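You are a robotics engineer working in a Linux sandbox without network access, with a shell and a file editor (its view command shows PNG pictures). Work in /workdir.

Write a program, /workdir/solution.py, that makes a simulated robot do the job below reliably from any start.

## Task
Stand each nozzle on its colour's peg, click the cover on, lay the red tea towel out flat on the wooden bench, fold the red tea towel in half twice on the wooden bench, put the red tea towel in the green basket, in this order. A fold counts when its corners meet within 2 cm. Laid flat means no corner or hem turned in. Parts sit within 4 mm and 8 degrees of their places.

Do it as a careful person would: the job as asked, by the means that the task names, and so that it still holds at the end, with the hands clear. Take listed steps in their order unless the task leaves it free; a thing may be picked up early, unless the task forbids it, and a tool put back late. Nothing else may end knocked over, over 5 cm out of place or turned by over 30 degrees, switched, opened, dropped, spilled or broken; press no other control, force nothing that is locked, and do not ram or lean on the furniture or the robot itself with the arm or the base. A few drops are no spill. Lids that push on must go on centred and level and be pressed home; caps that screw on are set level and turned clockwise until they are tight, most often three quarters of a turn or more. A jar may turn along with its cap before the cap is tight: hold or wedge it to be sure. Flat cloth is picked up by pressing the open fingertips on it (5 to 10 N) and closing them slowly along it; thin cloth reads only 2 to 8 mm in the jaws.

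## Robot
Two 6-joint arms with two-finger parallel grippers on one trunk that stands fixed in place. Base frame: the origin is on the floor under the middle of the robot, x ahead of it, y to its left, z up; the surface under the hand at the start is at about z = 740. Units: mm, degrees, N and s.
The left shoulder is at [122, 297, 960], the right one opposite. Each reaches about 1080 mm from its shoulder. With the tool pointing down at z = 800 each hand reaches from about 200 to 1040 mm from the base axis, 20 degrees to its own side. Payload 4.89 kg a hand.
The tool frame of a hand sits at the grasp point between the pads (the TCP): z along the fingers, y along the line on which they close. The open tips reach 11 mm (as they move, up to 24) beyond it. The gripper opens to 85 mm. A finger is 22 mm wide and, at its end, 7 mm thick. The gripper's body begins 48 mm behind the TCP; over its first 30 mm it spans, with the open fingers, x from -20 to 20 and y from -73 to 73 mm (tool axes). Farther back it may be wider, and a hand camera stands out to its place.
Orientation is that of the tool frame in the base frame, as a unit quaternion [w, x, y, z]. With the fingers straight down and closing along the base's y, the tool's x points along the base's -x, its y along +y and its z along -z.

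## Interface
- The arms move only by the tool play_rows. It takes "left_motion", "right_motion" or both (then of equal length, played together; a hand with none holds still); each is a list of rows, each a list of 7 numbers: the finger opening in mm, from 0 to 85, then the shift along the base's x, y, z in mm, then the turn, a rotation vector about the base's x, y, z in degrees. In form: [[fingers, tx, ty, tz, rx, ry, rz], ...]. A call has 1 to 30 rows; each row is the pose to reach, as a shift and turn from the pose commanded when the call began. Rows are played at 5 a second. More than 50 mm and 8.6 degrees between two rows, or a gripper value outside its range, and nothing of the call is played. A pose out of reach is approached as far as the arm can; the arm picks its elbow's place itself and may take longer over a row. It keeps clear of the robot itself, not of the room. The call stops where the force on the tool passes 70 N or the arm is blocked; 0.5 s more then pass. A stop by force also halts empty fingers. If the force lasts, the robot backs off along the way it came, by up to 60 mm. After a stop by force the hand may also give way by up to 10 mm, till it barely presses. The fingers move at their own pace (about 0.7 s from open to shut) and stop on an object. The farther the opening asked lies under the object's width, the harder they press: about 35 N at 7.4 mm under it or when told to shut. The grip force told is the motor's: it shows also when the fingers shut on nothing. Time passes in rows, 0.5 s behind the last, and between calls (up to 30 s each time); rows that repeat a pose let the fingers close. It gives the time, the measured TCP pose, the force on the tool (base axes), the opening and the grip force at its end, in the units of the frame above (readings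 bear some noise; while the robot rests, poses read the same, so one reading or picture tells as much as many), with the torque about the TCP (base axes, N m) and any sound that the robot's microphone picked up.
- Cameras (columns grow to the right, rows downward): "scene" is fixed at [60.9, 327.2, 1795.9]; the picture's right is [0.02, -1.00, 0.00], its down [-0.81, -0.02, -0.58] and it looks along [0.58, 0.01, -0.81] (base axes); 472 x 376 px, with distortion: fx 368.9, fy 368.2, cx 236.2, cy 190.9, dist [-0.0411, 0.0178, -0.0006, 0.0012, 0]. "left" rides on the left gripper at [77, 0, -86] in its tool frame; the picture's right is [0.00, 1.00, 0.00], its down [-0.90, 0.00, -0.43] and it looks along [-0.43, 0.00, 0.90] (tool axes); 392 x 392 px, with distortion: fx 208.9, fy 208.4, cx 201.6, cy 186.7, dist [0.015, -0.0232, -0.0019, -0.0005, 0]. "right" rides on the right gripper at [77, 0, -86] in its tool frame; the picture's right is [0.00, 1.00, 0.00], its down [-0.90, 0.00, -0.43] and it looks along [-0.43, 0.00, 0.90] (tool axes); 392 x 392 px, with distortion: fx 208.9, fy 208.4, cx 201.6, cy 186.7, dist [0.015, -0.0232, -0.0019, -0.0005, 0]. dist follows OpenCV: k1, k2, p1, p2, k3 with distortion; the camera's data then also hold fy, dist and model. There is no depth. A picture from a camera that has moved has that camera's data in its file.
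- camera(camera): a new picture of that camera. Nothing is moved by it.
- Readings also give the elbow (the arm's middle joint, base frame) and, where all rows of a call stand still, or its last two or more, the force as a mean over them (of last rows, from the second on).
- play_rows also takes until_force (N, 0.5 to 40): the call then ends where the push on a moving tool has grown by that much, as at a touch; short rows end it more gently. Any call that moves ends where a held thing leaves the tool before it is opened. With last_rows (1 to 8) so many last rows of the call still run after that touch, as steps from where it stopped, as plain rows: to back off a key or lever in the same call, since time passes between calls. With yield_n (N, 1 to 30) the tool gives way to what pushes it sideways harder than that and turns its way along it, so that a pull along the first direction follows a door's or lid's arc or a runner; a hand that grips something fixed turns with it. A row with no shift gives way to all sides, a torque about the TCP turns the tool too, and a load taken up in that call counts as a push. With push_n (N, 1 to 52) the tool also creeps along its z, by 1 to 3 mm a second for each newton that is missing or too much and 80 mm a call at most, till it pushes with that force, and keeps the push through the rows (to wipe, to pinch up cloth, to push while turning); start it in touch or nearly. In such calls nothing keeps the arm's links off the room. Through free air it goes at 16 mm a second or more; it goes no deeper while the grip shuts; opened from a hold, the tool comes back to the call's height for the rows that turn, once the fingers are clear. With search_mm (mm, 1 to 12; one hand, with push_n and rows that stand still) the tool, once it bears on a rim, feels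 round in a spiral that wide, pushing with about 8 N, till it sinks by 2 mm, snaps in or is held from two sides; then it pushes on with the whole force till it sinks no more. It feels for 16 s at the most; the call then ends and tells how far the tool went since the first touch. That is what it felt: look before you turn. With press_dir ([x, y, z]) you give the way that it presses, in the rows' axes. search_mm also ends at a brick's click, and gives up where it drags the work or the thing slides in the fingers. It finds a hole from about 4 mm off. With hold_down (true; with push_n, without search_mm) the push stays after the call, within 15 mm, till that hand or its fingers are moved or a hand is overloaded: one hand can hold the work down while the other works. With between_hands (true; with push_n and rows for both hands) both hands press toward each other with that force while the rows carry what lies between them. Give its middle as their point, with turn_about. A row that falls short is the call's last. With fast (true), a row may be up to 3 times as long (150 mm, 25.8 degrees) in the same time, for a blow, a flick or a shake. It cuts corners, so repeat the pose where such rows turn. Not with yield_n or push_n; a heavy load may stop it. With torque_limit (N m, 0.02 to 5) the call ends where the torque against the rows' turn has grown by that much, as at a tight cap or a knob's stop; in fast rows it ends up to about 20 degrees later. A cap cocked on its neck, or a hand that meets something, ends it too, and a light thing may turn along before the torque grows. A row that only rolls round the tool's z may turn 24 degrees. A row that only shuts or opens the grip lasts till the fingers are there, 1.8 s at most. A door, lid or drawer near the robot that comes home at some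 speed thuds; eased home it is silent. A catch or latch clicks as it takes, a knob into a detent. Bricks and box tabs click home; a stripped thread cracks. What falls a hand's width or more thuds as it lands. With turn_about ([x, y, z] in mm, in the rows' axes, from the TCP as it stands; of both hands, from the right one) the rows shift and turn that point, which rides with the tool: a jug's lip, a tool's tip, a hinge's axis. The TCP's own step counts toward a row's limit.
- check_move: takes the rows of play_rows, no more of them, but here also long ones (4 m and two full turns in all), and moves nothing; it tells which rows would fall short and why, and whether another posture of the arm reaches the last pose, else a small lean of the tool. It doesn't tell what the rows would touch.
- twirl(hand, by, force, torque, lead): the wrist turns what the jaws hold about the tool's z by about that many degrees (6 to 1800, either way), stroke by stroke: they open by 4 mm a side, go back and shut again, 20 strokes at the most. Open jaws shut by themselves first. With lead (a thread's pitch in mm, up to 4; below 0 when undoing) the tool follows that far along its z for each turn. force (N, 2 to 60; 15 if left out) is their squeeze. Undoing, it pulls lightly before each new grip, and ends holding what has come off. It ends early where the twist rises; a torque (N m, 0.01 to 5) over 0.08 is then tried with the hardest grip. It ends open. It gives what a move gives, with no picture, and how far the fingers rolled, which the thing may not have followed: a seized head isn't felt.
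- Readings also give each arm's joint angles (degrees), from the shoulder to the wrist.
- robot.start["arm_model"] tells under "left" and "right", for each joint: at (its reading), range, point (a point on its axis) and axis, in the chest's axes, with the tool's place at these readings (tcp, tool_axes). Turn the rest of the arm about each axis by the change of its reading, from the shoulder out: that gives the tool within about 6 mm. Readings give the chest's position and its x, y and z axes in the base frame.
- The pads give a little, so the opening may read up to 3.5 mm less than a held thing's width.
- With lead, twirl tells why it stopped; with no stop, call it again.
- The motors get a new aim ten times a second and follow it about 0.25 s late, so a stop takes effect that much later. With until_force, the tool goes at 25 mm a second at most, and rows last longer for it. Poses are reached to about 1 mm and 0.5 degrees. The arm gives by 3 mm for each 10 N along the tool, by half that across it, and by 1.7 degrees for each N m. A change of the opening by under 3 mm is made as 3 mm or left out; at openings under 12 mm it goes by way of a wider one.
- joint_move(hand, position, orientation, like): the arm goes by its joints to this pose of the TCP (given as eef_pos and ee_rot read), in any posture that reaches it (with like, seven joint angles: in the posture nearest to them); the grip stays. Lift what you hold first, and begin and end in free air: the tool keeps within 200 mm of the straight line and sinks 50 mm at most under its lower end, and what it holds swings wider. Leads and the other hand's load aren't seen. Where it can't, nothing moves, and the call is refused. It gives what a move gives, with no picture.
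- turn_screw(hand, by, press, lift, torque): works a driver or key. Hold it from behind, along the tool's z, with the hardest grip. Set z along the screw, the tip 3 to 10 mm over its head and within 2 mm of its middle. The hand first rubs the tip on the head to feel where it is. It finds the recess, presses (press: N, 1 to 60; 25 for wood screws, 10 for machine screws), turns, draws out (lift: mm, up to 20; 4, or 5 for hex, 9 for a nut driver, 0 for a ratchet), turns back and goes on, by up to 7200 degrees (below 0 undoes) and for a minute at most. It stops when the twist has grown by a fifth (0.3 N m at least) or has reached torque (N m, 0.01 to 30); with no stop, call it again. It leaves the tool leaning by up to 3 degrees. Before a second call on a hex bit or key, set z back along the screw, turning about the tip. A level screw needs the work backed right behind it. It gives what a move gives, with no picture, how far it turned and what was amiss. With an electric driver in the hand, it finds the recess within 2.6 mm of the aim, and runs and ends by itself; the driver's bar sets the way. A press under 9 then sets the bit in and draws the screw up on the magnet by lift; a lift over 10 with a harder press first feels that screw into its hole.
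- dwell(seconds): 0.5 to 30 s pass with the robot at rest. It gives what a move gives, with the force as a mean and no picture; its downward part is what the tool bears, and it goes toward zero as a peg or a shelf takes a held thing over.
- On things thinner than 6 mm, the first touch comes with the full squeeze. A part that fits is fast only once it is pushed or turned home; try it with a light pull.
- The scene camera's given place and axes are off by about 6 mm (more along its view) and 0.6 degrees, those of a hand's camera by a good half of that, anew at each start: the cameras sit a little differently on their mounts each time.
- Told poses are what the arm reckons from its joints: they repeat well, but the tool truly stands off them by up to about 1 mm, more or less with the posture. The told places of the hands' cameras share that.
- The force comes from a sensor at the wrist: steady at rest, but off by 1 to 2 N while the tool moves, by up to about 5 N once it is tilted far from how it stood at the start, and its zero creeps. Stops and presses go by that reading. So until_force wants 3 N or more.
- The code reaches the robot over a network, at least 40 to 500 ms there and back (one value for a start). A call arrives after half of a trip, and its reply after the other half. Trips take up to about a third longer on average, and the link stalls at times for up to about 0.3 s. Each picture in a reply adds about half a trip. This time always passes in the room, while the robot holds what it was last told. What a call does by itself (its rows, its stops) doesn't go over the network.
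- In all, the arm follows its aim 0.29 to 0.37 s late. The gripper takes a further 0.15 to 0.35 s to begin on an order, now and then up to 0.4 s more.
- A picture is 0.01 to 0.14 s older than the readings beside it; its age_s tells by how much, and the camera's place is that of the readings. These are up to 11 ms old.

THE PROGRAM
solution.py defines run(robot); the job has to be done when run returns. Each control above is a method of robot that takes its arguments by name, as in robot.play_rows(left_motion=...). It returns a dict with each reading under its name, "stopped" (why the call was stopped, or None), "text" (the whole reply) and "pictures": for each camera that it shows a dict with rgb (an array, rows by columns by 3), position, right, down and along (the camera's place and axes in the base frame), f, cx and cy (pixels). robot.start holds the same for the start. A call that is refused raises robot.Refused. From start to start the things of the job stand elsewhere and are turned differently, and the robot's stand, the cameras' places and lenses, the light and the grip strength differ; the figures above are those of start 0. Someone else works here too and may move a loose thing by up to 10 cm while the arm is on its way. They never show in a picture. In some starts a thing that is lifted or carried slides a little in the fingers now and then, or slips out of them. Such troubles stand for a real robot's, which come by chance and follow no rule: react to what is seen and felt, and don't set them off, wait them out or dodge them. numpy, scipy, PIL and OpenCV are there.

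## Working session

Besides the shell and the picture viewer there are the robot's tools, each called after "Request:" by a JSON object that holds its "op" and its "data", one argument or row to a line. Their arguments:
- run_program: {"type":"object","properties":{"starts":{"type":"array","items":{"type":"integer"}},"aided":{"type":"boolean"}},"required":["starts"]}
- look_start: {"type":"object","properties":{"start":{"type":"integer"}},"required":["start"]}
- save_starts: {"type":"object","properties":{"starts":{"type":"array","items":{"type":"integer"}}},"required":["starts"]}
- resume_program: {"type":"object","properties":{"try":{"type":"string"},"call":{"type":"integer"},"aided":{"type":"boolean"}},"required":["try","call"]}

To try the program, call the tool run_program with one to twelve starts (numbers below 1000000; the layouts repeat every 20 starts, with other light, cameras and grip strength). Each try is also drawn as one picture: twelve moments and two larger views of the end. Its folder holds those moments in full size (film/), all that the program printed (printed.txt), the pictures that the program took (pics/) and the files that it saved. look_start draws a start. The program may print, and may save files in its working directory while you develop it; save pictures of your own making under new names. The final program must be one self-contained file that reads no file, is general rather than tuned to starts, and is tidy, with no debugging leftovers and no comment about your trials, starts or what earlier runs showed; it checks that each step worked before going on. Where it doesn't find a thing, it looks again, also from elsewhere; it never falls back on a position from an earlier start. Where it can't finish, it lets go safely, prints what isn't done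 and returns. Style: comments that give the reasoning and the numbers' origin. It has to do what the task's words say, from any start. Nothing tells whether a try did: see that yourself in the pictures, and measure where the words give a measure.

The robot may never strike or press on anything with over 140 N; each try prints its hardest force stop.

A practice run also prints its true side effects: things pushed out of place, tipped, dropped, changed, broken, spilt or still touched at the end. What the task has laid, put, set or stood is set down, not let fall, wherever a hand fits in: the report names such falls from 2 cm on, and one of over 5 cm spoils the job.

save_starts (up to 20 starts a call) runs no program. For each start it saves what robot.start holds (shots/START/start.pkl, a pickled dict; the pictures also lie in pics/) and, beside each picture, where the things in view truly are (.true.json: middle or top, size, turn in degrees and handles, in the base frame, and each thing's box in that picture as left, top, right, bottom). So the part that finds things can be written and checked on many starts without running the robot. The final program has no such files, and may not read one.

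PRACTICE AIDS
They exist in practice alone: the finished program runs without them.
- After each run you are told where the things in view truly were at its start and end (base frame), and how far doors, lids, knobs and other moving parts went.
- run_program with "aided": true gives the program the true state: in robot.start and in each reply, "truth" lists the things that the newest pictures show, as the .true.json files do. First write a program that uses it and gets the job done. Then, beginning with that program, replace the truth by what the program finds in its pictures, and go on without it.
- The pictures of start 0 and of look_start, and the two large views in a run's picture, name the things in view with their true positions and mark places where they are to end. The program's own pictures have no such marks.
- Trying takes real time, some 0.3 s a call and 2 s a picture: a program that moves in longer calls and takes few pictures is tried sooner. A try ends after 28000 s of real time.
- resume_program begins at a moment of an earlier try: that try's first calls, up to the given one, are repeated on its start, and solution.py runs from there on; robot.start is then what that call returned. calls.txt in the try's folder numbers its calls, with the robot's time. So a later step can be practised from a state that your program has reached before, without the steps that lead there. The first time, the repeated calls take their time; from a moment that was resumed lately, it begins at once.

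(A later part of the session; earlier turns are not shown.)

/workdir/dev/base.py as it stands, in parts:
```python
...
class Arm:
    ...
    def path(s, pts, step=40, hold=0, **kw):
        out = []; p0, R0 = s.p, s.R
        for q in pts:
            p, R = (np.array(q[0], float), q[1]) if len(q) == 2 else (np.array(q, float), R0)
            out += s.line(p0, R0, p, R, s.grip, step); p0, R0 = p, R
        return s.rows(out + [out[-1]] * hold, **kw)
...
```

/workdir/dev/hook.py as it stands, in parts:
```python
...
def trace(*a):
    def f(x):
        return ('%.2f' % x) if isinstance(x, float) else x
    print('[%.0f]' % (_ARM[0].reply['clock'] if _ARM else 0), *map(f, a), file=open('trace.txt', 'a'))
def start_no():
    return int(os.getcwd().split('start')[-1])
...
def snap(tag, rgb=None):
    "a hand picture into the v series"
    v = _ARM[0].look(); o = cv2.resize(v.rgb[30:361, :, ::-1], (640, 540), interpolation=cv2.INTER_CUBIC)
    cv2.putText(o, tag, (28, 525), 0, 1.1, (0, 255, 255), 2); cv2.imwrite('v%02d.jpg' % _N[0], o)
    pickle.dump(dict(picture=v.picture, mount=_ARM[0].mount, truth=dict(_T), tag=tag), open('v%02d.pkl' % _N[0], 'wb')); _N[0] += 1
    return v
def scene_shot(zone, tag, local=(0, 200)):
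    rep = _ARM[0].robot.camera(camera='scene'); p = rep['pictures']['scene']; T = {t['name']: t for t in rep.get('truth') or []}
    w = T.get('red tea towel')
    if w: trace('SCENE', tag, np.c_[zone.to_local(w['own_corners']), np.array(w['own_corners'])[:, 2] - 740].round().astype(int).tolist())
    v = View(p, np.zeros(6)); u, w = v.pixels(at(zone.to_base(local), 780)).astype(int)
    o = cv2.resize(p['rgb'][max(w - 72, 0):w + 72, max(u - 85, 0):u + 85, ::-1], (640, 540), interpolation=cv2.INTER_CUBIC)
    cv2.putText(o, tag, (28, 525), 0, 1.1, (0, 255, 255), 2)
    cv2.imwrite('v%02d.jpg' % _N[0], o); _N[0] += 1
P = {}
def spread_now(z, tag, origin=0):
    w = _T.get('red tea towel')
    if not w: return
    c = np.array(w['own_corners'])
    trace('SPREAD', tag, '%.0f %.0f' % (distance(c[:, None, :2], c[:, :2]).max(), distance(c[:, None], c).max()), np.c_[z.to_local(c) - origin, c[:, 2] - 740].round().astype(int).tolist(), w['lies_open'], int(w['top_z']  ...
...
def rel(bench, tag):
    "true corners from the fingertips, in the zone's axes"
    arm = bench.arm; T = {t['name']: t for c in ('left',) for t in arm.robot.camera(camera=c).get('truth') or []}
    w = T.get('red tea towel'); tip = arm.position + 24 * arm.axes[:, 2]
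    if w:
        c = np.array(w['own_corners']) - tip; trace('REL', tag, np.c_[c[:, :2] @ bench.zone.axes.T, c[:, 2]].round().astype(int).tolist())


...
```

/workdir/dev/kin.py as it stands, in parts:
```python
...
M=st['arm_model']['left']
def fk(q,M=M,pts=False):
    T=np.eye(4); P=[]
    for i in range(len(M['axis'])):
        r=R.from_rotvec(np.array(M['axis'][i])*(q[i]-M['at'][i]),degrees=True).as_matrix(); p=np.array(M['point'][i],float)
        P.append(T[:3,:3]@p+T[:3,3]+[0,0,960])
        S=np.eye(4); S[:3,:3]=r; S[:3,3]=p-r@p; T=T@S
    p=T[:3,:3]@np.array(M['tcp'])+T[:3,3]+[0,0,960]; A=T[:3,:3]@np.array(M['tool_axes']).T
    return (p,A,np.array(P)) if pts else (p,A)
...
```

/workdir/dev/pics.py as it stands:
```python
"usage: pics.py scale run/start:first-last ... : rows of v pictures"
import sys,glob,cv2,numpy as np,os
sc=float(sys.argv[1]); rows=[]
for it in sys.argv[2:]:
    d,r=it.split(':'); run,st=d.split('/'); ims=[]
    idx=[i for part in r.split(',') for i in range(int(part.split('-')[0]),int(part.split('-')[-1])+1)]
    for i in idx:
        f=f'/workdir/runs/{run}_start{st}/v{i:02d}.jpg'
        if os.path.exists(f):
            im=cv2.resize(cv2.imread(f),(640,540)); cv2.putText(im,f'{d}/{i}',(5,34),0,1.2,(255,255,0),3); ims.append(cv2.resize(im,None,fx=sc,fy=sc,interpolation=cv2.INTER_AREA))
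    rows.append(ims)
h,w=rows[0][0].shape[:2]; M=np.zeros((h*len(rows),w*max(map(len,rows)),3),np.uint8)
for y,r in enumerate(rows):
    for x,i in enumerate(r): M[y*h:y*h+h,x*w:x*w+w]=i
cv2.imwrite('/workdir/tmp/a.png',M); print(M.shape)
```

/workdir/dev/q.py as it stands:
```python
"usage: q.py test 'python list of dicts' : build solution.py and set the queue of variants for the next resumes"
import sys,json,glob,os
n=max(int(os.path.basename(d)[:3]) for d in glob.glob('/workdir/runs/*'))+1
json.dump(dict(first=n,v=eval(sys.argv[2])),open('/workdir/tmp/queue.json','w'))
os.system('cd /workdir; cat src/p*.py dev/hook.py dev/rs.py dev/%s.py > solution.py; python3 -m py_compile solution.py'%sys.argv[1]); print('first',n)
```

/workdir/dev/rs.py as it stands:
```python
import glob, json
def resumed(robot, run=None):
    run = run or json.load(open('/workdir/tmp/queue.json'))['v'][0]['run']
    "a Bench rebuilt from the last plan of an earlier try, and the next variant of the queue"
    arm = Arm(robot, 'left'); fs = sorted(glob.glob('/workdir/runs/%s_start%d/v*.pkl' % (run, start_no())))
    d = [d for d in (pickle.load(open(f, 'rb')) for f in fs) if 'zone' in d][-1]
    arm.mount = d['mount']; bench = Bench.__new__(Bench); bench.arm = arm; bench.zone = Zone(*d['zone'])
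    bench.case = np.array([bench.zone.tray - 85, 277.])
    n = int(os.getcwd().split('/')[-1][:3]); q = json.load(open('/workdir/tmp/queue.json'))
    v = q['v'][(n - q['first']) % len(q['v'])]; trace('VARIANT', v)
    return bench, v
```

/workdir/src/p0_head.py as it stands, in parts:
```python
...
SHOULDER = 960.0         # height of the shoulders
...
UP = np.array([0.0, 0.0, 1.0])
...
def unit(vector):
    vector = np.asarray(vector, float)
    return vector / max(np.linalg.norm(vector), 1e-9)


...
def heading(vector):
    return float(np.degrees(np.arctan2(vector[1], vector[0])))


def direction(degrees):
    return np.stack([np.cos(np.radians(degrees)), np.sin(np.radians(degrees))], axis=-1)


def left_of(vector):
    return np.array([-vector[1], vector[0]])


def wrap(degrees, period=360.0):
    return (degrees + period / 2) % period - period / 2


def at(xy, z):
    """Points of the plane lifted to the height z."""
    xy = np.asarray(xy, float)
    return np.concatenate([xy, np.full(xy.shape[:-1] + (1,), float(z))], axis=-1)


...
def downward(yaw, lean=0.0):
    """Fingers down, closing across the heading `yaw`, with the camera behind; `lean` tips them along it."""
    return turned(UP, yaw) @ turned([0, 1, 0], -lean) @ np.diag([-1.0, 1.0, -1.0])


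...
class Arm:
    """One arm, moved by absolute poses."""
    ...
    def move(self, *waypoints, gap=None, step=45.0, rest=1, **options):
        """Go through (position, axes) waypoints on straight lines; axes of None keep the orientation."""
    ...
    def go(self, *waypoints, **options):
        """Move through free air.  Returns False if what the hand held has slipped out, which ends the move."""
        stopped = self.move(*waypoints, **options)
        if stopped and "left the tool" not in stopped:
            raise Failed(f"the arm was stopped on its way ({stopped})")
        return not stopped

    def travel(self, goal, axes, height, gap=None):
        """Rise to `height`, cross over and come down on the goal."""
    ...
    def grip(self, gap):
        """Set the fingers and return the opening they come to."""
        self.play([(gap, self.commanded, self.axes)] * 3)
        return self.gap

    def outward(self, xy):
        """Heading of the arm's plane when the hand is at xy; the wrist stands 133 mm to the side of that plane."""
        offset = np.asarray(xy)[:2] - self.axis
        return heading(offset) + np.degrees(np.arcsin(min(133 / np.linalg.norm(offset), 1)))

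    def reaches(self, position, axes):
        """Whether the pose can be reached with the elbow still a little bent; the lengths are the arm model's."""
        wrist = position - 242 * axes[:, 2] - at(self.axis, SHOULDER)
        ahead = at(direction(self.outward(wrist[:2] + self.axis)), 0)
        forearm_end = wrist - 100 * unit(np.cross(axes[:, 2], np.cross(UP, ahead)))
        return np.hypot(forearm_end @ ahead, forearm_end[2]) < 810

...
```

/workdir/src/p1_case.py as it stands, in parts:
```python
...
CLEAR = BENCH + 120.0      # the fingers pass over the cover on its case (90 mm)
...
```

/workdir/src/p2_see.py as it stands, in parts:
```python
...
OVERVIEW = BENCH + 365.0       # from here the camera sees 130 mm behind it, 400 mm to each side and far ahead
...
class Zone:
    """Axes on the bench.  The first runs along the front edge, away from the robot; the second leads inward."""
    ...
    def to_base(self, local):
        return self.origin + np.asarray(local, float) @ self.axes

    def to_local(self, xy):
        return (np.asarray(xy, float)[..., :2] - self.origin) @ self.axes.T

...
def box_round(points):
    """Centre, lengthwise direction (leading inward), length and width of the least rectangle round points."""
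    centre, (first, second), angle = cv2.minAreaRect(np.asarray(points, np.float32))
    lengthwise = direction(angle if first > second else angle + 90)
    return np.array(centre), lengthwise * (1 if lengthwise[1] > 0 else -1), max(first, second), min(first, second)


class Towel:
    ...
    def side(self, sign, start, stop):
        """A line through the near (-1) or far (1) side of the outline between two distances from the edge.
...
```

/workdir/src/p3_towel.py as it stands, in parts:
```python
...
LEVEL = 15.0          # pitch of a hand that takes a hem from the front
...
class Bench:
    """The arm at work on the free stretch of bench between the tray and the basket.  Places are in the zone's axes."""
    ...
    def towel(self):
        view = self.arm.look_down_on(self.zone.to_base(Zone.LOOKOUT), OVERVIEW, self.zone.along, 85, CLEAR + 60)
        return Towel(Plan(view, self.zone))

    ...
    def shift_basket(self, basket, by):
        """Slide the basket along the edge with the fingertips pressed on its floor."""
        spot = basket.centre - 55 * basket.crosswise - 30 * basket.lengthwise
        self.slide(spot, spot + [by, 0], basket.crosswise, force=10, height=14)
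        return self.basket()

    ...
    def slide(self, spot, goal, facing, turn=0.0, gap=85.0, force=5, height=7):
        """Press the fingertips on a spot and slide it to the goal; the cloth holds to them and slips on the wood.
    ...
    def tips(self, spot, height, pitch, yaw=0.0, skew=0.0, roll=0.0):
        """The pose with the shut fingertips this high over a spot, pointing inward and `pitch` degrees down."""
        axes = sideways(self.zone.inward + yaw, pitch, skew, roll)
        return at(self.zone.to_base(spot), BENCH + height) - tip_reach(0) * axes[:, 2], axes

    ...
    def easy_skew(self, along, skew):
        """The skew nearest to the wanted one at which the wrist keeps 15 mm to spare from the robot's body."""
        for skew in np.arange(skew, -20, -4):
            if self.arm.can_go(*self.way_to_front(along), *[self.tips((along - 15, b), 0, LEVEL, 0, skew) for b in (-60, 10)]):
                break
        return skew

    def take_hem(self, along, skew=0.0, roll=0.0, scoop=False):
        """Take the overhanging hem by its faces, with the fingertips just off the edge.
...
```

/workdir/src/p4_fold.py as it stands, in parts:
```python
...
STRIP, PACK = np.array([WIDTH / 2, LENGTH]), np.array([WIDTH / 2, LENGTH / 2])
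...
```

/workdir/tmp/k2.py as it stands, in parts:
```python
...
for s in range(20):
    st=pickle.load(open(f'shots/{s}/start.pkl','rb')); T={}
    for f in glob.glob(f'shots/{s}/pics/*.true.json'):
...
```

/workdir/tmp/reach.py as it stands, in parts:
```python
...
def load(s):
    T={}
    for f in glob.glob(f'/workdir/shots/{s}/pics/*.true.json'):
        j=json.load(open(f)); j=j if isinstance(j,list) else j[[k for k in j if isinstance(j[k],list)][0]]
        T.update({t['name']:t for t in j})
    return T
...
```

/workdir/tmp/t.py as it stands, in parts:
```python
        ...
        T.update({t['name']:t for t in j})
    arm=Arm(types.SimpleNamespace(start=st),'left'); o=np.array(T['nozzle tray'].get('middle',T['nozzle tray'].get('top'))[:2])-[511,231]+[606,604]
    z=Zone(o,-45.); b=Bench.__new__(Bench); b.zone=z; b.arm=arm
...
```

View /workdir/start0/pics/000_scene.png

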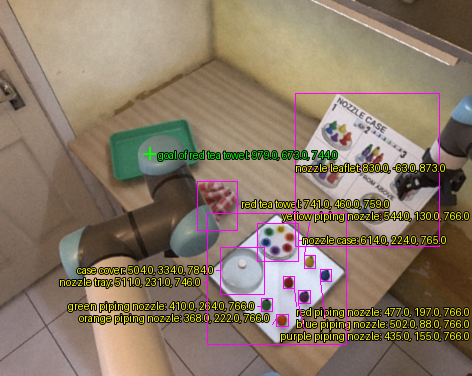

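```bash
cd /workdir; sed -i "s/T\['nozzle tray'\].get('middle',T\['nozzle tray'\].get('top'))/T['nozzle tray']['centre']/" tmp/t.py; python3 tmp/t.py
```

```text
0 origin [606. 604.] basket [313. 215.] turn -27 near 143 skew [18, 12]
1 origin [677. 534.] basket [325. 216.] turn -12 near 179 skew [34, 22]
2 origin [606. 746.] basket [251. 186.] turn -10 near 109 skew [8, 2]
3 origin [606. 604.] basket [373. 229.] turn -4 near 244 skew [32, 18]
4 origin [606. 604.] basket [371. 211.] turn 8 near 233 skew [24, 10]
5 origin [642. 498.] basket [278. 213.] turn 2 near 152 skew [-6, -10]
6 origin [606. 604.] basket [282. 187.] turn -4 near 152 skew [-4, -10]
7 origin [606. 604.] basket [361. 227.] turn 10 near 219 skew [24, 10]
8 origin [606. 604.] basket [293. 180.] turn 8 near 155 skew [-10, -10]
9 origin [606. 604.] basket [335. 204.] turn 24 near 170 skew [0, -10]
10 origin [606. 604.] basket [350. 226.] turn -17 near 195 skew [24, 16]
11 origin [712. 640.] basket [249. 214.] turn 24 near 84 skew [99, 6]
12 origin [606. 604.] basket [324. 229.] turn 12 near 178 skew [6, -6]
13 origin [642. 710.] basket [315. 199.] turn -4 near 186 skew [34, 20]
14 nobasket [606. 604.]
15 origin [606. 604.] basket [287. 212.] turn -5 near 155 skew [0, -6]
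16 origin [677. 675.] basket [267. 202.] turn 16 near 114 skew [18, 4]
17 origin [606. 604.] basket [314. 180.] turn 2 near 189 skew [0, -8]
18 origin [606. 604.] basket [311. 209.] turn -24 near 146 skew [16, 10]
19 origin [677. 534.] basket [235. 180.] turn 6 near 101 skew [-10, -10]
```

```bash
cd /workdir; cat > dev/g9.py <<'E'
def pack_to_edge(bench, pack, along):
    """Slide the folded towel until its open end stands out over the edge, with its corners at this place."""
    centre, lengthwise, length, width = box_round(pack.outline)
    if abs(along + width / 2 - centre[0]) > 25:
        spot = centre + P.get('lead', 25) * pack.crosswise
        bench.slide(spot, spot + [along + width / 2 - centre[0], 0], pack.crosswise, wrap(90 - heading(lengthwise)))
        pack = bench.towel(); spread_now(bench.zone, 'aside')
    over = P.get('over', 21)
    for _ in range(3):
        foot, inward = pack.side(-1, 20, 150)
        sideward = -left_of(inward)
        across, reach = (pack.outline - foot) @ sideward, (pack.outline - foot) @ inward
        rear = np.median(reach[(abs(across - 50) < 25) & (reach > 120)])
        if _ == 0:
            length = rear - np.percentile(reach[(abs(across - 35) < 20) & (reach < 100)], 30)
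        hold = foot + inward * (rear - length) + P['hold'] * sideward
        trace('pack', hold, inward * 57.3, length)
        if hold[1] < 3 - over:
            break
        spot = hold + 55 * inward + (75 - P['hold']) * sideward
        bench.slide(spot, spot - [0, hold[1] + over + 2], inward, wrap(90 - heading(inward)))
        pack = bench.towel(); spread_now(bench.zone, 'slid')
    return hold, inward


def into_basket(bench, pack, basket):
    arm = bench.arm; H = P['hold']
    reach = np.array([PACK[1] / 2 - 13, PACK[0] / 2 - H]); tilt = heading(reach); R = np.hypot(*reach)
    yaw = 90 - heading(basket.lengthwise) + P.get('yaw', 4) + tilt
    centre = basket.centre - 8 * basket.crosswise

    def route(skew):
        return [bench.tips(centre + ahead * direction(90 - yaw), height, pitch, yaw, skew - tilt) for ahead, height, pitch in
                P.get('route', [(90, 300, 30), (110, 250, 30), (95, 210, 30), (50, 165, 30), (-65, 62, 50)]) + [(P.get('end', 7) - R, P.get('h', 30), P.get('p', 55))]]
    need = next((skew for skew in range(0, 50, 5) if all(arm.reaches(*pose) for pose in route(skew))), 99)
    skew = max(P.get('skew', 25), min(need, 40))
    room = basket.near - 165 + H
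    here = pack.corners[0, 0] + H
    along = next((a for a in np.arange(min(here, room), room, 20) if bench.easy_skew(a - 5, skew) == skew), room)
    hold, inward = pack_to_edge(bench, pack, along - H)
    square = 90 - heading(inward)
    got = bench.easy_skew(hold[0], skew + square)
    trace('plan', need, skew, along, hold, square, got)
    start = bench.take_hem(hold[0] + 13 * np.tan(np.radians(got)) * 0, got, scoop=P.get('scoop', False))
    skew = got - square
    rel(bench, 'held')
    lift = [bench.tips(start + ahead * direction(90 - square - tilt), height, pitch, square + tilt, skew - tilt)
            for ahead, height, pitch in P.get('lift', [(15, 55, 30), (110, 210, 40), (150, 300, 35)])]
    held = arm.go(*lift, *route(skew)[:1], step=25, rest=5)
    rel(bench, 'hang'); scene_shot(bench.zone, "over", basket.centre)
    held = held and arm.go(*route(skew)[1:], step=15)
    trace("laid", skew, held, arm.gap, arm.force, arm.position - route(skew)[-1][0])
    rel(bench, 'down'); scene_shot(bench.zone, "down", basket.centre)
    arm.grip(P.get('open', 16))
    back = arm.commanded - 45 * arm.axes[:, 2]
    arm.go((back, None), (back + 120 * UP, None), step=15, rest=0)


@guarded
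def run(robot):
    bench, v = resumed(robot); P.update(v, peek=1); arm = bench.arm
    push = [float(l.split()[-1]) for l in open('/workdir/runs/%s_start%d/trace.txt' % (v['run'], start_no())) if ' room ' in l][0]
    basket = bench.basket()
    if push > 20: basket = bench.shift_basket(basket, 10 - push)
    pack = bench.towel(); spread_now(bench.zone, 'folded')
    into_basket(bench, pack, basket)
    arm.travel(at(bench.zone.to_base([50, 210]), OVERVIEW), downward(bench.zone.along, 22), CLEAR + 60, gap=85)
    snap('end'); spread_now(bench.zone, 'END', basket.centre)
E
python3 dev/q.py g9 "[dict(run='076',hold=30)]"; tail -2 runs/076_start3/calls.txt
```

```text
first 78
117 286.6 s play_rows
118 287.0 s camera
```

Request:
{"op": "resume_program", "data": {
  "try": "076_start3",
  "call": 118,
  "aided": true
}}

```text
start 3: the program ran to its end; ended at 347 s after 49 calls; force stops 1, the hardest at 70 N; side effects: tips towel is still touched; picture: runs/078_start3/film.png
truly, at the start (base frame, mm): red piping nozzle middle [477.0, 197.0, 766.0], turned -135.0 degrees; orange piping nozzle middle [368.0, 222.0, 766.0], turned -135.0 degrees; yellow piping nozzle middle [544.0, 130.0, 766.0], turned -135.0 degrees; green piping nozzle middle [410.0, 264.0, 766.0], turned -135.0 degrees; blue piping nozzle middle [502.0, 88.0, 766.0], turned -135.0 degrees; purple piping nozzle middle [435.0, 155.0, 766.0], turned -135.0 degrees; case cover middle [504.0, 334.0, 784.0], turned -135.0 degrees; red tea towel middle [741.0, 460.0, 759.0], its own corners [[838.0, 461.0, 741.0], [822.0, 387.0, 741.0], [622.0, 502.0, 741.0], [749.0, 606.0, 741.0]], 26% lying open; wooden bench top [890.0, 327.0, 740.0], turned -135.0 degrees; towel basket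 top [1032.0, 706.0, 744.0], turned -139.0 degrees; nozzle leaflet middle [855.0, -64.0, 873.0], turned -138.0 degrees; nozzle case middle [614.0, 224.0, 765.0], turned -135.0 degrees; nozzle tray middle [511.0, 231.0, 746.0], turned -135.0 degrees
truly, at the end (base frame, mm): red piping nozzle middle [477.0, 197.0, 766.0], turned -135.0 degrees; orange piping nozzle middle [368.0, 222.0, 766.0], turned -135.0 degrees; yellow piping nozzle middle [544.0, 130.0, 766.0], turned -135.0 degrees; green piping nozzle middle [410.0, 264.0, 766.0], turned -135.0 degrees; blue piping nozzle middle [502.0, 88.0, 766.0], turned -135.0 degrees; purple piping nozzle middle [435.0, 155.0, 766.0], turned -135.0 degrees; case cover middle [504.0, 334.0, 784.0], turned -135.0 degrees; red tea towel middle [675.0, 558.0, 744.0], its own corners [[553.0, 581.0, 747.0], [559.0, 583.0, 747.0], [555.0, 585.0, 750.0], [555.0, 581.0, 750.0]], 26% lying open; wooden bench top [890.0, 327.0, 740.0], turned -135.0 degrees; towel basket top [1032.0, 706.0, 744.0], turned -139.0 degrees; nozzle tray middle [511.0, 231.0, 746.0], turned -135.0 degrees; nozzle case middle [614.0, 224.0, 765.0], turned -135.0 degrees
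```

```bash
cd /workdir; cut -c1-330 runs/078_start3/trace.txt; tail -8 runs/078_start3/calls.txt; python3 dev/pics.py 0.5 078/3:0-4
```

```text
[287] VARIANT {'run': '076', 'hold': 30}
[289] BASKET [375.1 232.5] [253.5 309.9] [3.6 1.3] 0.77 zone [  -3.9 -397.6] -44.81 -176.00
[292] TOWEL 0 run [[-135, 11], [-130, 13], [-131, 9], [-133, 12]] [1, 3, 5, 13] 0.26 26 seen 0.249 222 150 [[-134, 11], [9, -3], [32, 210], [-117, 222]]
[292] SPREAD folded 5 12 [[-135, 11, 1], [-130, 13, 3], [-131, 9, 5], [-133, 12, 13]] 0.26 26
[311] slide [-27.1 105.8] [ 46.3 105.8] 5.19 0.00 None 0.40 [-1.9 -1.6  6.2] [-0.1 -0.2 -3.6]
[315] TOWEL 1 pack_to_e [[-55, 4], [-49, 5], [-51, 1], [-53, 5]] [1, 3, 5, 13] 0.26 24 seen 0.253 220 153 [[-53, 1], [90, 0], [97, 214], [-54, 214]]
[315] SPREAD aside 6 12 [[-55, 4, 1], [-49, 5, 3], [-51, 1, 5], [-53, 5, 13]] 0.26 24
[315] pack [-23.4  -1. ] [-0.  57.3] 213.00
[322] slide [21.6 54. ] [21.6 32. ] -0.00 0.00 None 0.80 [ 2.  -1.5  5.7] [ 0.8 -0.7 -3.5]
[328] TOWEL 2 pack_to_e [[-56, -16], [-51, -16], [-53, -20], [-54, -17]] [-6, -1, 1, 8] 0.26 21 seen 0.248 220 154 [[-54, -18], [85, -20], [102, 185], [-49, 195]]
[328] SPREAD slid 5 14 [[-56, -16, -6], [-51, -16, -1], [-53, -20, 1], [-54, -17, 8]] 0.26 21
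[328] pack [-25.4 -21.5] [ 1.6 57.3] 213.00
[328] plan 99 40 -23.86 [-25.4 -21.5] 1.60 37.60
[345] hem -25.36 8.00 [ 2.  -1.4  2.5]
[345] REL held [[-31, -12, 0], [-25, -9, 1], [-27, -13, 4], [-29, -10, 7]]
[347] SHORT into_basket stopped in row 2 (left hand): the force on the tool passed its limit at 70 N (the readings are from after the stop); the commanded pose is now the measured one [-533.2  -77.2 -302.4] [-61.0, 73.8, 0.0, 129.1, 262.1, 25.7, 52.9] 0]] stops so far: 1, the hardest at 70 N stopped in row 2 (left hand): the for
[347] CRASH run |     into_basket(bench, pack, basket) |     ~~~~~~~~~~~^^^^^^^^^^^^^^^^^^^^^ |   File "solution.py", line 1519, in into_basket |     held = arm.go(*lift, *route(skew)[:1], step=25, rest=5) |   File "solution.py", line 150, in go |     raise Failed(f"the arm was stopped on its way ({stopped})") | <run_path>.Faile
160 328.0 s camera
161 328.8 s check_move
162 329.2 s check_move
163 333.8 s play_rows
164 337.1 s play_rows
165 344.9 s play_rows
166 345.3 s camera
167 346.8 s play_rows
(270, 960, 3)
```

View /workdir/runs/078_start3/film.png

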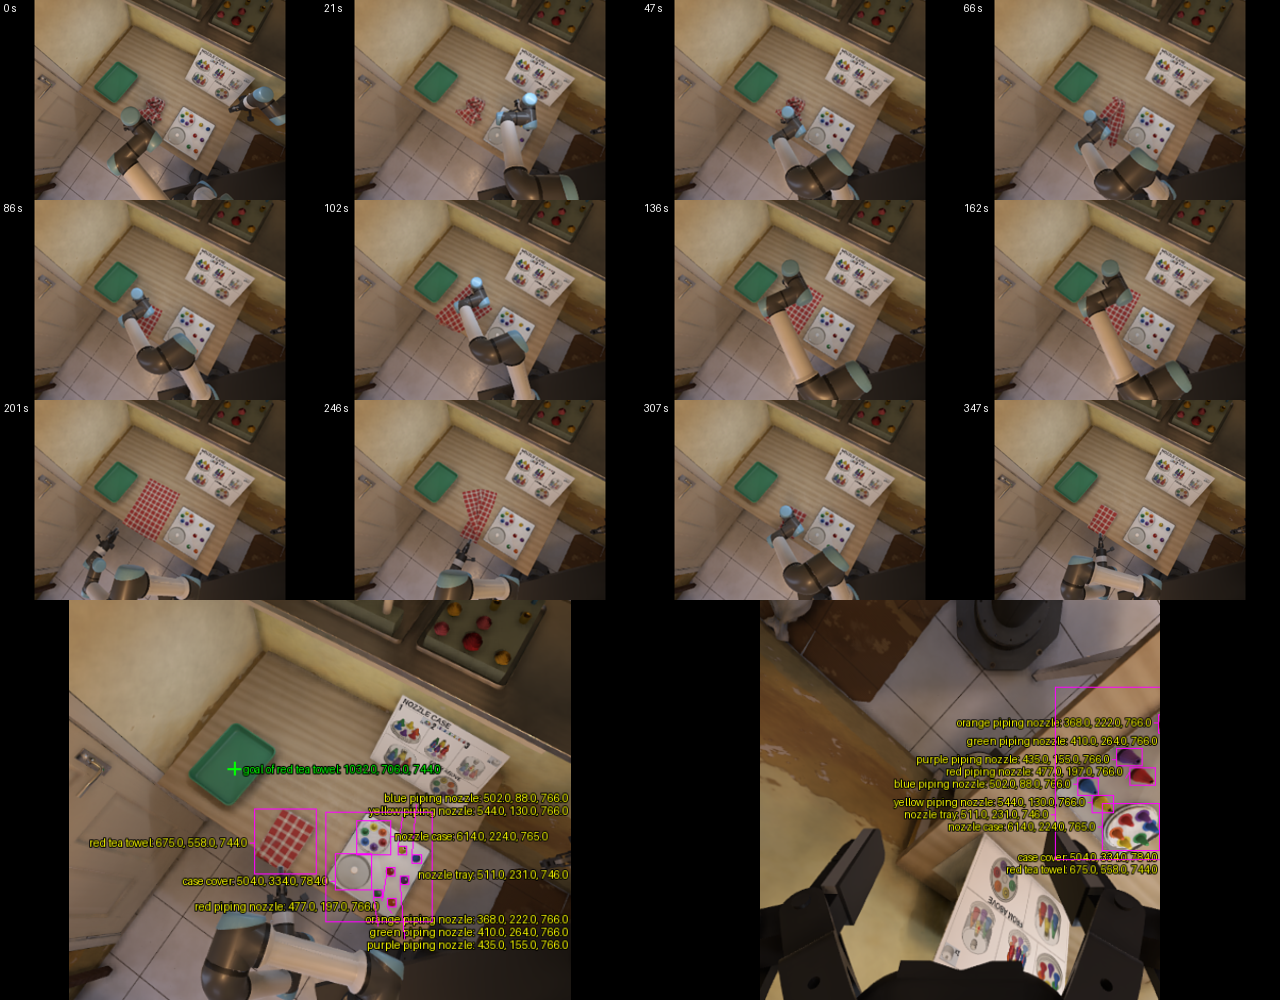

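```bash
cd /workdir; grep SHORT runs/078_start3/trace.txt; ls runs/078_start3 runs/078_start3/pics runs/078_start3/film| tail -40; cat dev/kin.py
```

```text
[347] SHORT into_basket stopped in row 2 (left hand): the force on the tool passed its limit at 70 N (the readings are from after the stop); the commanded pose is now the measured one [-533.2  -77.2 -302.4] [-61.0, 73.8, 0.0, 129.1, 262.1, 25.7, 52.9] 0]] stops so far: 1, the hardest at 70 N stopped in row 2 (left hand): the force on the tool passed its limit at 70 N (the readings are from after the stop); the commanded pose is now the measured one
film
film.png
pics
printed.txt
solution.py
trace.txt
v00.jpg
v00.pkl
v01.jpg
v01.pkl
v02.jpg
v02.pkl

runs/078_start3/film:
00_0s.png
01_21s.png
02_47s.png
03_66s.png
04_86s.png
05_102s.png
06_136s.png
07_162s.png
08_201s.png
09_246s.png
10_307s.png
11_347s.png

runs/078_start3/pics:
150_left.json
150_left.png
152_left.json
152_left.png
155_left.json
155_left.png
189_left.json
189_left.png
195_left.json
195_left.png
202_left.json
202_left.png
import pickle,numpy as np
from scipy.spatial.transform import Rotation as R
st=pickle.load(open('/workdir/shots/0/start.pkl','rb'))
M=st['arm_model']['left']
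def fk(q,M=M,pts=False):
    T=np.eye(4); P=[]
    for i in range(len(M['axis'])):
        r=R.from_rotvec(np.array(M['axis'][i])*(q[i]-M['at'][i]),degrees=True).as_matrix(); p=np.array(M['point'][i],float)
        P.append(T[:3,:3]@p+T[:3,3]+[0,0,960])
        S=np.eye(4); S[:3,:3]=r; S[:3,3]=p-r@p; T=T@S
    p=T[:3,:3]@np.array(M['tcp'])+T[:3,3]+[0,0,960]; A=T[:3,:3]@np.array(M['tool_axes']).T
    return (p,A,np.array(P)) if pts else (p,A)
if False:
    for k in M: print(k,np.round(M[k],2).tolist())
from scipy.optimize import least_squares
def ik(p,A,q0):
    idx=[0,1,3,4,5,6]
    def full(x):
        q=np.zeros(7); q[idx]=x; return q
    def res(x):
        pp,AA=fk(full(x)); return np.r_[pp-p,R.from_matrix(AA@A.T).as_rotvec(degrees=True)*5,(x-q0[idx])*0.003]
    r=least_squares(res,q0[idx]); return full(r.x),np.linalg.norm(r.fun[:6])
def margin(p,A):
    "mm of reach to spare for the left arm (analytic, elbow-up, joint 5 > 0)"
    w=p-241.9*A[:,2]-np.array([60,420,960.]); r=np.hypot(w[0],w[1]); h=np.arctan2(w[1],w[0])+np.arcsin(min(1,127/r))
    e=np.array([np.cos(h),np.sin(h),0]); n=np.array([-e[1],e[0],0])
    j5=np.cross(A[:,2],n); j5/=np.linalg.norm(j5); w1=w-100*j5
    return 832-np.hypot(w1@e,w1[2])
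```

```bash
cd /workdir; python3 - <<'E'
import sys; sys.path.insert(0,'dev')
from kin import *
np.set_printoptions(precision=1,suppress=True)
for k in M: print(k,np.round(M[k],2).tolist())
q=[-61.0, 73.8, 0.0, 129.1, 262.1, 25.7, 52.9]
p,A,P=fk(q,pts=True); print(p,A.T); print(P)
o=np.array([606,604])+26*np.array([.707,.707]); ax=np.array([[.707,.707],[.707,-.707]])
print(np.c_[(P[:,:2]-o)@ax.T,P[:,2]-740]); print((p[:2]-o)@ax.T,p[2]-740)
cam=p+A@[77,0,-86]; print('cam',(cam[:2]-o)@ax.T,cam[2]-740)
E
python3 - <<'E'
import cv2,numpy as np
a=cv2.imread('/workdir/runs/078_start3/film/11_347s.png'); print(a.shape)
b=cv2.imread('/workdir/runs/078_start3/pics/202_left.png')
a=cv2.resize(a[150:376,80:380],None,fx=2.5,fy=2.5,interpolation=cv2.INTER_CUBIC); b=cv2.resize(b,(565,565))
cv2.imwrite('/workdir/tmp/a.png',np.hstack([a,b[:a.shape[0]]]))
E
```

```text
at [-26.77, -16.16, 0.0, 115.37, 99.23, 90.03, -26.81]
range [[-170.0, 170.0], [-95.0, 112.0], [0.0, 0.0], [2.0, 164.0], [-66.0, 273.0], [-170.0, 170.0], [-175.0, 175.0]]
point [[60.0, 420.0, 0.0], [122.2, 296.8, 0.0], [122.2, 296.8, 0.0], [-42.4, 360.5, 408.2], [303.0, 534.8, 345.5], [360.3, 421.4, 345.5], [449.5, 466.5, 245.5]]
axis [[0.0, 0.0, -1.0], [-0.45, 0.89, 0.0], [0.0, 0.0, 0.0], [-0.45, 0.89, 0.0], [0.45, -0.89, 0.0], [0.89, 0.45, 0.0], [-0.0, -0.0, 1.0]]
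(400, 640, 3)Traceback (most recent call last):
  File "<stdin>", line 4, in <module>
    return _wrapfunc(a, 'round', decimals=decimals, out=out)
    return _wrapit(obj, method, *args, **kwds)
    result = getattr(arr, method)(*args, **kwds)
numpy._core._exceptions._UFuncOutputCastingError: Cannot cast ufunc 'multiply' output from dtype('float64') to dtype('bool') with casting rule 'same_kind'
```

View /workdir/tmp/a.png

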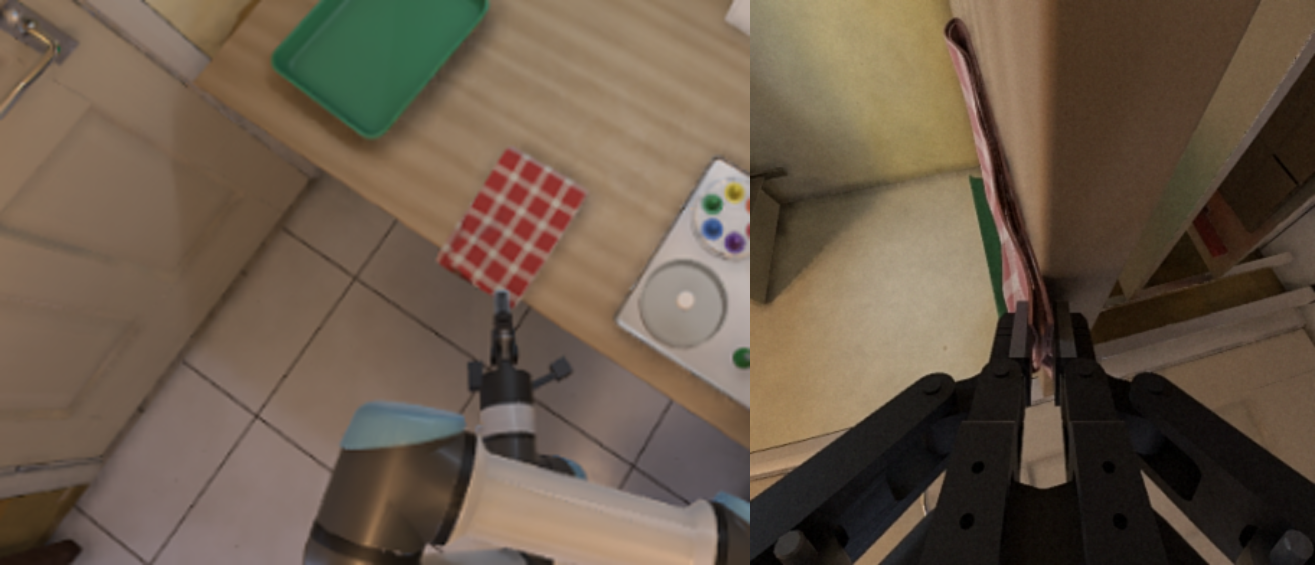

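```bash
cd /workdir; cat > dev/g10.py <<'E'
@guarded
def run(robot):
    bench, v = resumed(robot); P.update(v, peek=1); arm = bench.arm; arm.asked_gap = 0
    start = np.array([-25.36, -8.7]); square, tilt, skew = 1.6, 24.7, 36
    p1, A1 = bench.tips(start + 15 * direction(90 - square - tilt), 55, 30, square + tilt, skew - tilt)
    p0, A0 = arm.commanded, arm.axes; rv = Rotation.from_matrix(A1 @ A0.T).as_rotvec()
    trace(p1 - p0, np.degrees(rv))
    for s in np.arange(1, 11) / 10:
        st = arm.move((p0 + (p1 - p0) * s, Rotation.from_rotvec(rv * s).as_matrix() @ A0), gap=0)
        trace(s, st, arm.position - p0, arm.force, arm.reply['left_moment'], arm.reply['left_joint angles'])
        if st or np.linalg.norm(arm.force) > 25: break
E
python3 dev/q.py g10 "[dict(run='076')]"
```

```text
first 79
```

Request:
{"op": "resume_program", "data": {
  "try": "078_start3",
  "call": 165,
  "aided": true
}}

```text
start 3: the program ran to its end; ended at 360 s after 10 calls; force stops 0; side effects: tips towel is still touched; picture: runs/079_start3/film.png
truly, at the start (base frame, mm): red piping nozzle middle [477.0, 197.0, 766.0], turned -135.0 degrees; orange piping nozzle middle [368.0, 222.0, 766.0], turned -135.0 degrees; yellow piping nozzle middle [544.0, 130.0, 766.0], turned -135.0 degrees; green piping nozzle middle [410.0, 264.0, 766.0], turned -135.0 degrees; blue piping nozzle middle [502.0, 88.0, 766.0], turned -135.0 degrees; purple piping nozzle middle [435.0, 155.0, 766.0], turned -135.0 degrees; case cover middle [504.0, 334.0, 784.0], turned -135.0 degrees; red tea towel middle [741.0, 460.0, 759.0], its own corners [[838.0, 461.0, 741.0], [822.0, 387.0, 741.0], [622.0, 502.0, 741.0], [749.0, 606.0, 741.0]], 26% lying open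; wooden bench top [890.0, 327.0, 740.0], turned -135.0 degrees; towel basket top [1032.0, 706.0, 744.0], turned -139.0 degrees; nozzle leaflet middle [855.0, -64.0, 873.0], turned -138.0 degrees; nozzle case middle [614.0, 224.0, 765.0], turned -135.0 degrees; nozzle tray middle [511.0, 231.0, 746.0], turned -135.0 degrees
truly, at the end (base frame, mm): red piping nozzle middle [477.0, 197.0, 766.0], turned -135.0 degrees; orange piping nozzle middle [368.0, 222.0, 766.0], turned -135.0 degrees; yellow piping nozzle middle [544.0, 130.0, 766.0], turned -135.0 degrees; green piping nozzle middle [410.0, 264.0, 766.0], turned -135.0 degrees; blue piping nozzle middle [502.0, 88.0, 766.0], turned -135.0 degrees; purple piping nozzle middle [435.0, 155.0, 766.0], turned -135.0 degrees; case cover middle [504.0, 334.0, 784.0], turned -135.0 degrees; red tea towel middle [677.0, 557.0, 754.0], its own corners [[569.0, 573.0, 806.0], [575.0, 575.0, 804.0], [571.0, 577.0, 807.0], [572.0, 573.0, 807.0]], 25% lying open; wooden bench top [890.0, 327.0, 740.0], turned -135.0 degrees; towel basket top [1032.0, 706.0, 744.0], turned -139.0 degrees; nozzle tray middle [511.0, 231.0, 746.0], turned -135.0 degrees; nozzle case middle [614.0, 224.0, 765.0], turned -135.0 degrees
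```

```bash
cd /workdir; cut -c1-250 runs/079_start3/trace.txt
```

```text
[345] VARIANT {'run': '076'}
[345] [17.  -4.9 60.9] [-0.8 18.2  1.8]
[347] 0.10 None [0.7 0.1 4.8] [-3.1 -1.  -4.7] [0.02, -0.6, 0.22] [-60.9, 73.3, 0.0, 129.9, 261.4, 26.3, 51.9]
[348] 0.20 None [ 4.5 -1.8 11.2] [ 0.6 -2.7 -4.7] [0.05, -0.6, 0.26] [-59.8, 71.2, 0.0, 131.1, 259.8, 28.2, 52.0]
[350] 0.30 None [ 4.8 -1.8 17.1] [ 1.2 -2.3 -5. ] [0.06, -0.59, 0.21] [-59.3, 68.4, 0.0, 133.2, 255.7, 29.6, 49.4]
[351] 0.40 None [ 7.8 -2.4 23.8] [ 0.9 -2.3 -4.2] [0.07, -0.49, 0.2] [-58.4, 65.2, 0.0, 134.7, 251.4, 31.3, 47.7]
[353] 0.50 None [ 8.9 -2.9 29.3] [ 1.1 -1.6 -4.4] [0.05, -0.52, 0.11] [-57.8, 63.2, 0.0, 135.8, 249.7, 32.9, 47.7]
[354] 0.60 None [10.  -2.8 36. ] [ 1.1 -1.6 -4.2] [0.07, -0.47, 0.12] [-57.0, 59.4, 0.0, 137.4, 244.5, 34.8, 45.6]
[356] 0.70 None [13.1 -3.8 42.1] [ 1.5 -1.7 -4.4] [0.07, -0.48, 0.11] [-56.2, 57.4, 0.0, 137.8, 242.4, 35.9, 45.4]
[357] 0.80 None [13.6 -4.4 47.7] [ 1.1 -2.3 -3.9] [0.13, -0.42, 0.2] [-55.4, 53.8, 0.0, 139.0, 237.7, 38.0, 44.6]
[358] 0.90 None [16.  -4.5 54. ] [ 1.8 -1.9 -3.7] [0.1, -0.35, 0.13] [-54.5, 51.1, 0.0, 139.5, 234.7, 39.9, 44.9]
[360] 1.00 None [17.3 -5.6 60.2] [ 1.  -2.  -3.3] [0.12, -0.34, 0.16] [-53.6, 47.6, 0.0, 140.2, 230.0, 41.7, 44.1]
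```

```bash
cd /workdir; cat > tmp/t.py <<'E'
import sys,pickle,glob,json,types,os
for f in sorted(glob.glob('/workdir/src/p*.py')): exec(open(f).read())
trace=lambda *a:None; np.set_printoptions(precision=0,suppress=True,linewidth=200)
def span(self, position, axes):
    wrist = position - 242 * axes[:, 2] - at(self.axis, SHOULDER)
    ahead = at(direction(self.outward(wrist[:2] + self.axis)), 0)
    e = wrist - 100 * unit(np.cross(axes[:, 2], np.cross(UP, ahead)))
    return np.hypot(e @ ahead, e[2])
for s in (0,1,3,4,7,10,11,13,16,18):
    st=pickle.load(open(f'shots/{s}/start.pkl','rb')); T={}
    for f in glob.glob(f'shots/{s}/**/*.true.json',recursive=True):
        j=json.load(open(f)); j=j if isinstance(j,list) else j.get('things',j)
        T.update({t['name']:t for t in j})
    arm=Arm(types.SimpleNamespace(start=st),'left'); o=np.array(T['nozzle tray']['centre'][:2])-[511,231]+[606,604]
    z=Zone(o,-45.); b=Bench.__new__(Bench); b.zone=z; b.arm=arm
    c=z.to_local(T['towel basket']['top']); h=wrap(T['towel basket']['yaw']+90+45,180)
    lw=direction(90-h); cw=-left_of(lw)
    for H in (30,45):
      reach=np.array([98,75-H]); tilt=heading(reach); R=np.hypot(*reach); out=[]
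      for skew in (15,30):
        centre=c-16*cw-10*lw; yaw=h+tilt
        route=[b.tips(centre+a*direction(90-yaw),hh,p,yaw,skew-tilt) for a,hh,p in [(105,245,20),(50,165,25),(-30,95,35),(-65,60,50),(7-R,30,55)]]
        out.append(np.array([span(arm,*p) for p in route]))
      print(s,H,*out)
E
python3 tmp/t.py
```

```text
0 30 [824. 807. 793. 795. 790.] [770. 744. 723. 724. 720.]
0 45 [808. 796. 790. 790. 788.] [755. 735. 721. 721. 720.]
1 30 [855. 814. 769. 772. 761.] [821. 779. 728. 723. 710.]
1 45 [843. 806. 769. 770. 764.] [809. 772. 728. 721. 713.]
3 30 [849. 806. 757. 759. 748.] [815. 772. 718. 712. 698.]
3 45 [837. 799. 757. 758. 751.] [804. 765. 718. 711. 702.]
4 30 [826. 777. 715. 712. 696.] [796. 748. 685. 678. 660.]
4 45 [816. 771. 715. 712. 701.] [788. 743. 685. 676. 664.]
7 30 [822. 772. 708. 703. 686.] [795. 745. 680. 672. 653.]
7 45 [813. 766. 708. 703. 692.] [787. 740. 681. 671. 658.]
10 30 [839. 809. 783. 788. 781.] [802. 767. 728. 727. 718.]
10 45 [825. 801. 781. 785. 781.] [789. 759. 728. 725. 720.]
11 30 [814. 759. 688. 679. 658.] [801. 747. 677. 668. 645.]
11 45 [809. 756. 688. 680. 664.] [798. 745. 677. 667. 650.]
13 30 [857. 818. 778. 782. 772.] [822. 782. 733. 729. 717.]
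13 45 [844. 810. 777. 780. 774.] [810. 775. 733. 728. 720.]
16 30 [810. 758. 691. 685. 666.] [786. 735. 668. 660. 639.]
16 45 [802. 753. 691. 685. 672.] [779. 731. 668. 659. 644.]
18 30 [811. 791. 775. 778. 773.] [764. 734. 708. 710. 704.]
18 45 [795. 781. 772. 774. 771.] [750. 726. 707. 707. 704.]
```

```bash
cd /workdir; python3 - <<'E'
s=open('dev/g9.py').read()
a=s.index("    yaw = 90 - heading(basket"); b=s.index("    room = basket.near")
s=s[:a]+'''    yaw = 90 - heading(basket.lengthwise) + tilt
    centre = basket.centre - 14 * basket.crosswise - 8 * basket.lengthwise

    def route(skew):
        return [bench.tips(centre + ahead * direction(90 - yaw), height, pitch, yaw, skew - tilt) for ahead, height, pitch in
                P.get('route', [(80, 300, 20), (100, 250, 20), (90, 210, 20), (50, 165, 25), (-65, 62, 50)]) + [(P.get('end', 7) - R, P.get('h', 30), P.get('p', 55))]]
    need = next((skew for skew in range(0, 50, 5) if all(arm.reaches(*pose) for pose in route(skew))), 99)
    skew = max(P.get('skew', 25), min(need, 30))
'''+s[b:]
s=s.replace('''    held = arm.go(*lift, *route(skew)[:1], step=25, rest=5)''','''    held = arm.go(bench.tips(start, 14, LEVEL, 0, got), bench.tips(start + [0, 12], 45, LEVEL, 0, got), step=10, rest=0)
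    held = held and arm.go(*lift, *route(skew)[:1], step=20, rest=5)''').replace("[(15, 55, 30), (110, 210, 40), (150, 300, 35)]","[(45, 110, 20), (110, 210, 30), (150, 300, 30)]")
open('dev/g9.py','w').write(s)
E
python3 dev/q.py g9 "[dict(run='076',hold=30),dict(run='076',hold=45),dict(run='076',hold=38,scoop=1,h=20,p=62)]"
cat > dev/vb.sh <<'E'
cd /workdir; for r in "$@"; do for d in runs/${r}_start*; do echo "= $d"; grep -hE "VARIANT|SPREAD|plan|hem|REL|laid|SHORT|CRASH" $d/trace.txt | grep -v TOWEL | sed -e 's/^\[[0-9]*\] //' -e 's/, /,/g' -e 's/  */ /g' | cut -c1-${W:-110} | tr '\n' ';'; echo; done; done
E
```

```text
first 80
```

Request:
{"op": "resume_program", "data": {
  "try": "076_start3",
  "call": 118,
  "aided": true
}}

```text
start 3: the program ran to its end; ended at 368 s after 49 calls; force stops 0; side effects: none; picture: runs/080_start3/film.png
truly, at the start (base frame, mm): red piping nozzle middle [477.0, 197.0, 766.0], turned -135.0 degrees; orange piping nozzle middle [368.0, 222.0, 766.0], turned -135.0 degrees; yellow piping nozzle middle [544.0, 130.0, 766.0], turned -135.0 degrees; green piping nozzle middle [410.0, 264.0, 766.0], turned -135.0 degrees; blue piping nozzle middle [502.0, 88.0, 766.0], turned -135.0 degrees; purple piping nozzle middle [435.0, 155.0, 766.0], turned -135.0 degrees; case cover middle [504.0, 334.0, 784.0], turned -135.0 degrees; red tea towel middle [741.0, 460.0, 759.0], its own corners [[838.0, 461.0, 741.0], [822.0, 387.0, 741.0], [622.0, 502.0, 741.0], [749.0, 606.0, 741.0]], 26% lying open; wooden bench top [890.0, 327.0, 740.0], turned -135.0 degrees; towel basket top [1032.0, 706.0, 744.0], turned -139.0 degrees; nozzle leaflet middle [855.0, -64.0, 873.0], turned -138.0 degrees; nozzle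 case middle [614.0, 224.0, 765.0], turned -135.0 degrees; nozzle tray middle [511.0, 231.0, 746.0], turned -135.0 degrees
truly, at the end (base frame, mm): red piping nozzle middle [477.0, 197.0, 766.0], turned -135.0 degrees; orange piping nozzle middle [368.0, 222.0, 766.0], turned -135.0 degrees; yellow piping nozzle middle [544.0, 130.0, 766.0], turned -135.0 degrees; green piping nozzle middle [410.0, 264.0, 766.0], turned -135.0 degrees; blue piping nozzle middle [502.0, 88.0, 766.0], turned -135.0 degrees; purple piping nozzle middle [435.0, 155.0, 766.0], turned -135.0 degrees; case cover middle [504.0, 334.0, 784.0], turned -135.0 degrees; red tea towel middle [1014.0, 710.0, 752.0], its own corners [[889.0, 733.0, 746.0], [896.0, 736.0, 747.0], [895.0, 737.0, 749.0], [897.0, 732.0, 754.0]], 25% lying open; wooden bench top [890.0, 327.0, 740.0], turned -135.0 degrees; towel basket top [1032.0, 706.0, 744.0], turned -139.0 degrees
truly, parts that move: door lever turns from 0 (shut) to 40 (open) degrees: -0 at the start, -0 to -0 on the way, -0 at the end
```

```bash
cd /workdir; sh dev/vb.sh 080; python3 dev/pics.py 0.5 080/3:2-5
```

```text
= runs/080_start3
VARIANT {'run': '076','hold': 30};SPREAD folded 5 12 [[-135,11,1],[-130,13,3],[-131,9,5],[-133,12,13]] 0.26 26;SPREAD aside 5 12 [[-50,1,1],[-45,4,3],[-46,0,5],[-49,4,13]] 0.27 25;SPREAD slid 6 14 [[-54,-17,-6],[-48,-16,-1],[-51,-20,1],[-52,-18,8]] 0.26 21;plan 35 30 -23.05 [-22.4 -21.7] 0.96 30.96;hem -22.45 4.80 [-1.7 -3.6 6. ];REL held [[-32,-13,2],[-25,-11,2],[-28,-16,5],[-30,-13,5]];REL hang [[-29,-15,7],[-24,-12,7],[-24,-17,9],[-28,-14,10]];laid 30.00 True 4.10 [ 1.2 -1.9 -1.7] [ 0.1 -0.1 -0.2];REL down [[-27,-7,20],[-21,-5,16],[-20,-7,21],[-25,-4,21]];SPREAD END 8 11 [[-86,-122,6],[-79,-119,7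],[-79,-120,9],[-81,-115,14]] 0.25 30;
(270, 1280, 3)
```

View /workdir/tmp/a.png

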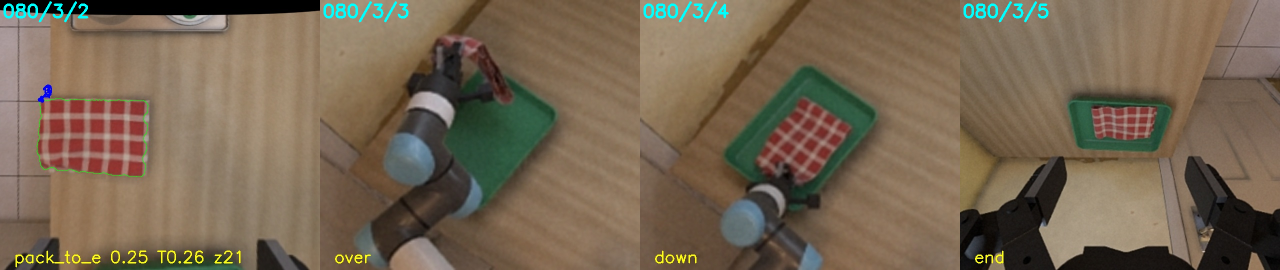

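```bash
cd /workdir; python3 dev/q.py g9 "[dict(run='076',hold=30)]"
```

```text
first 81
```

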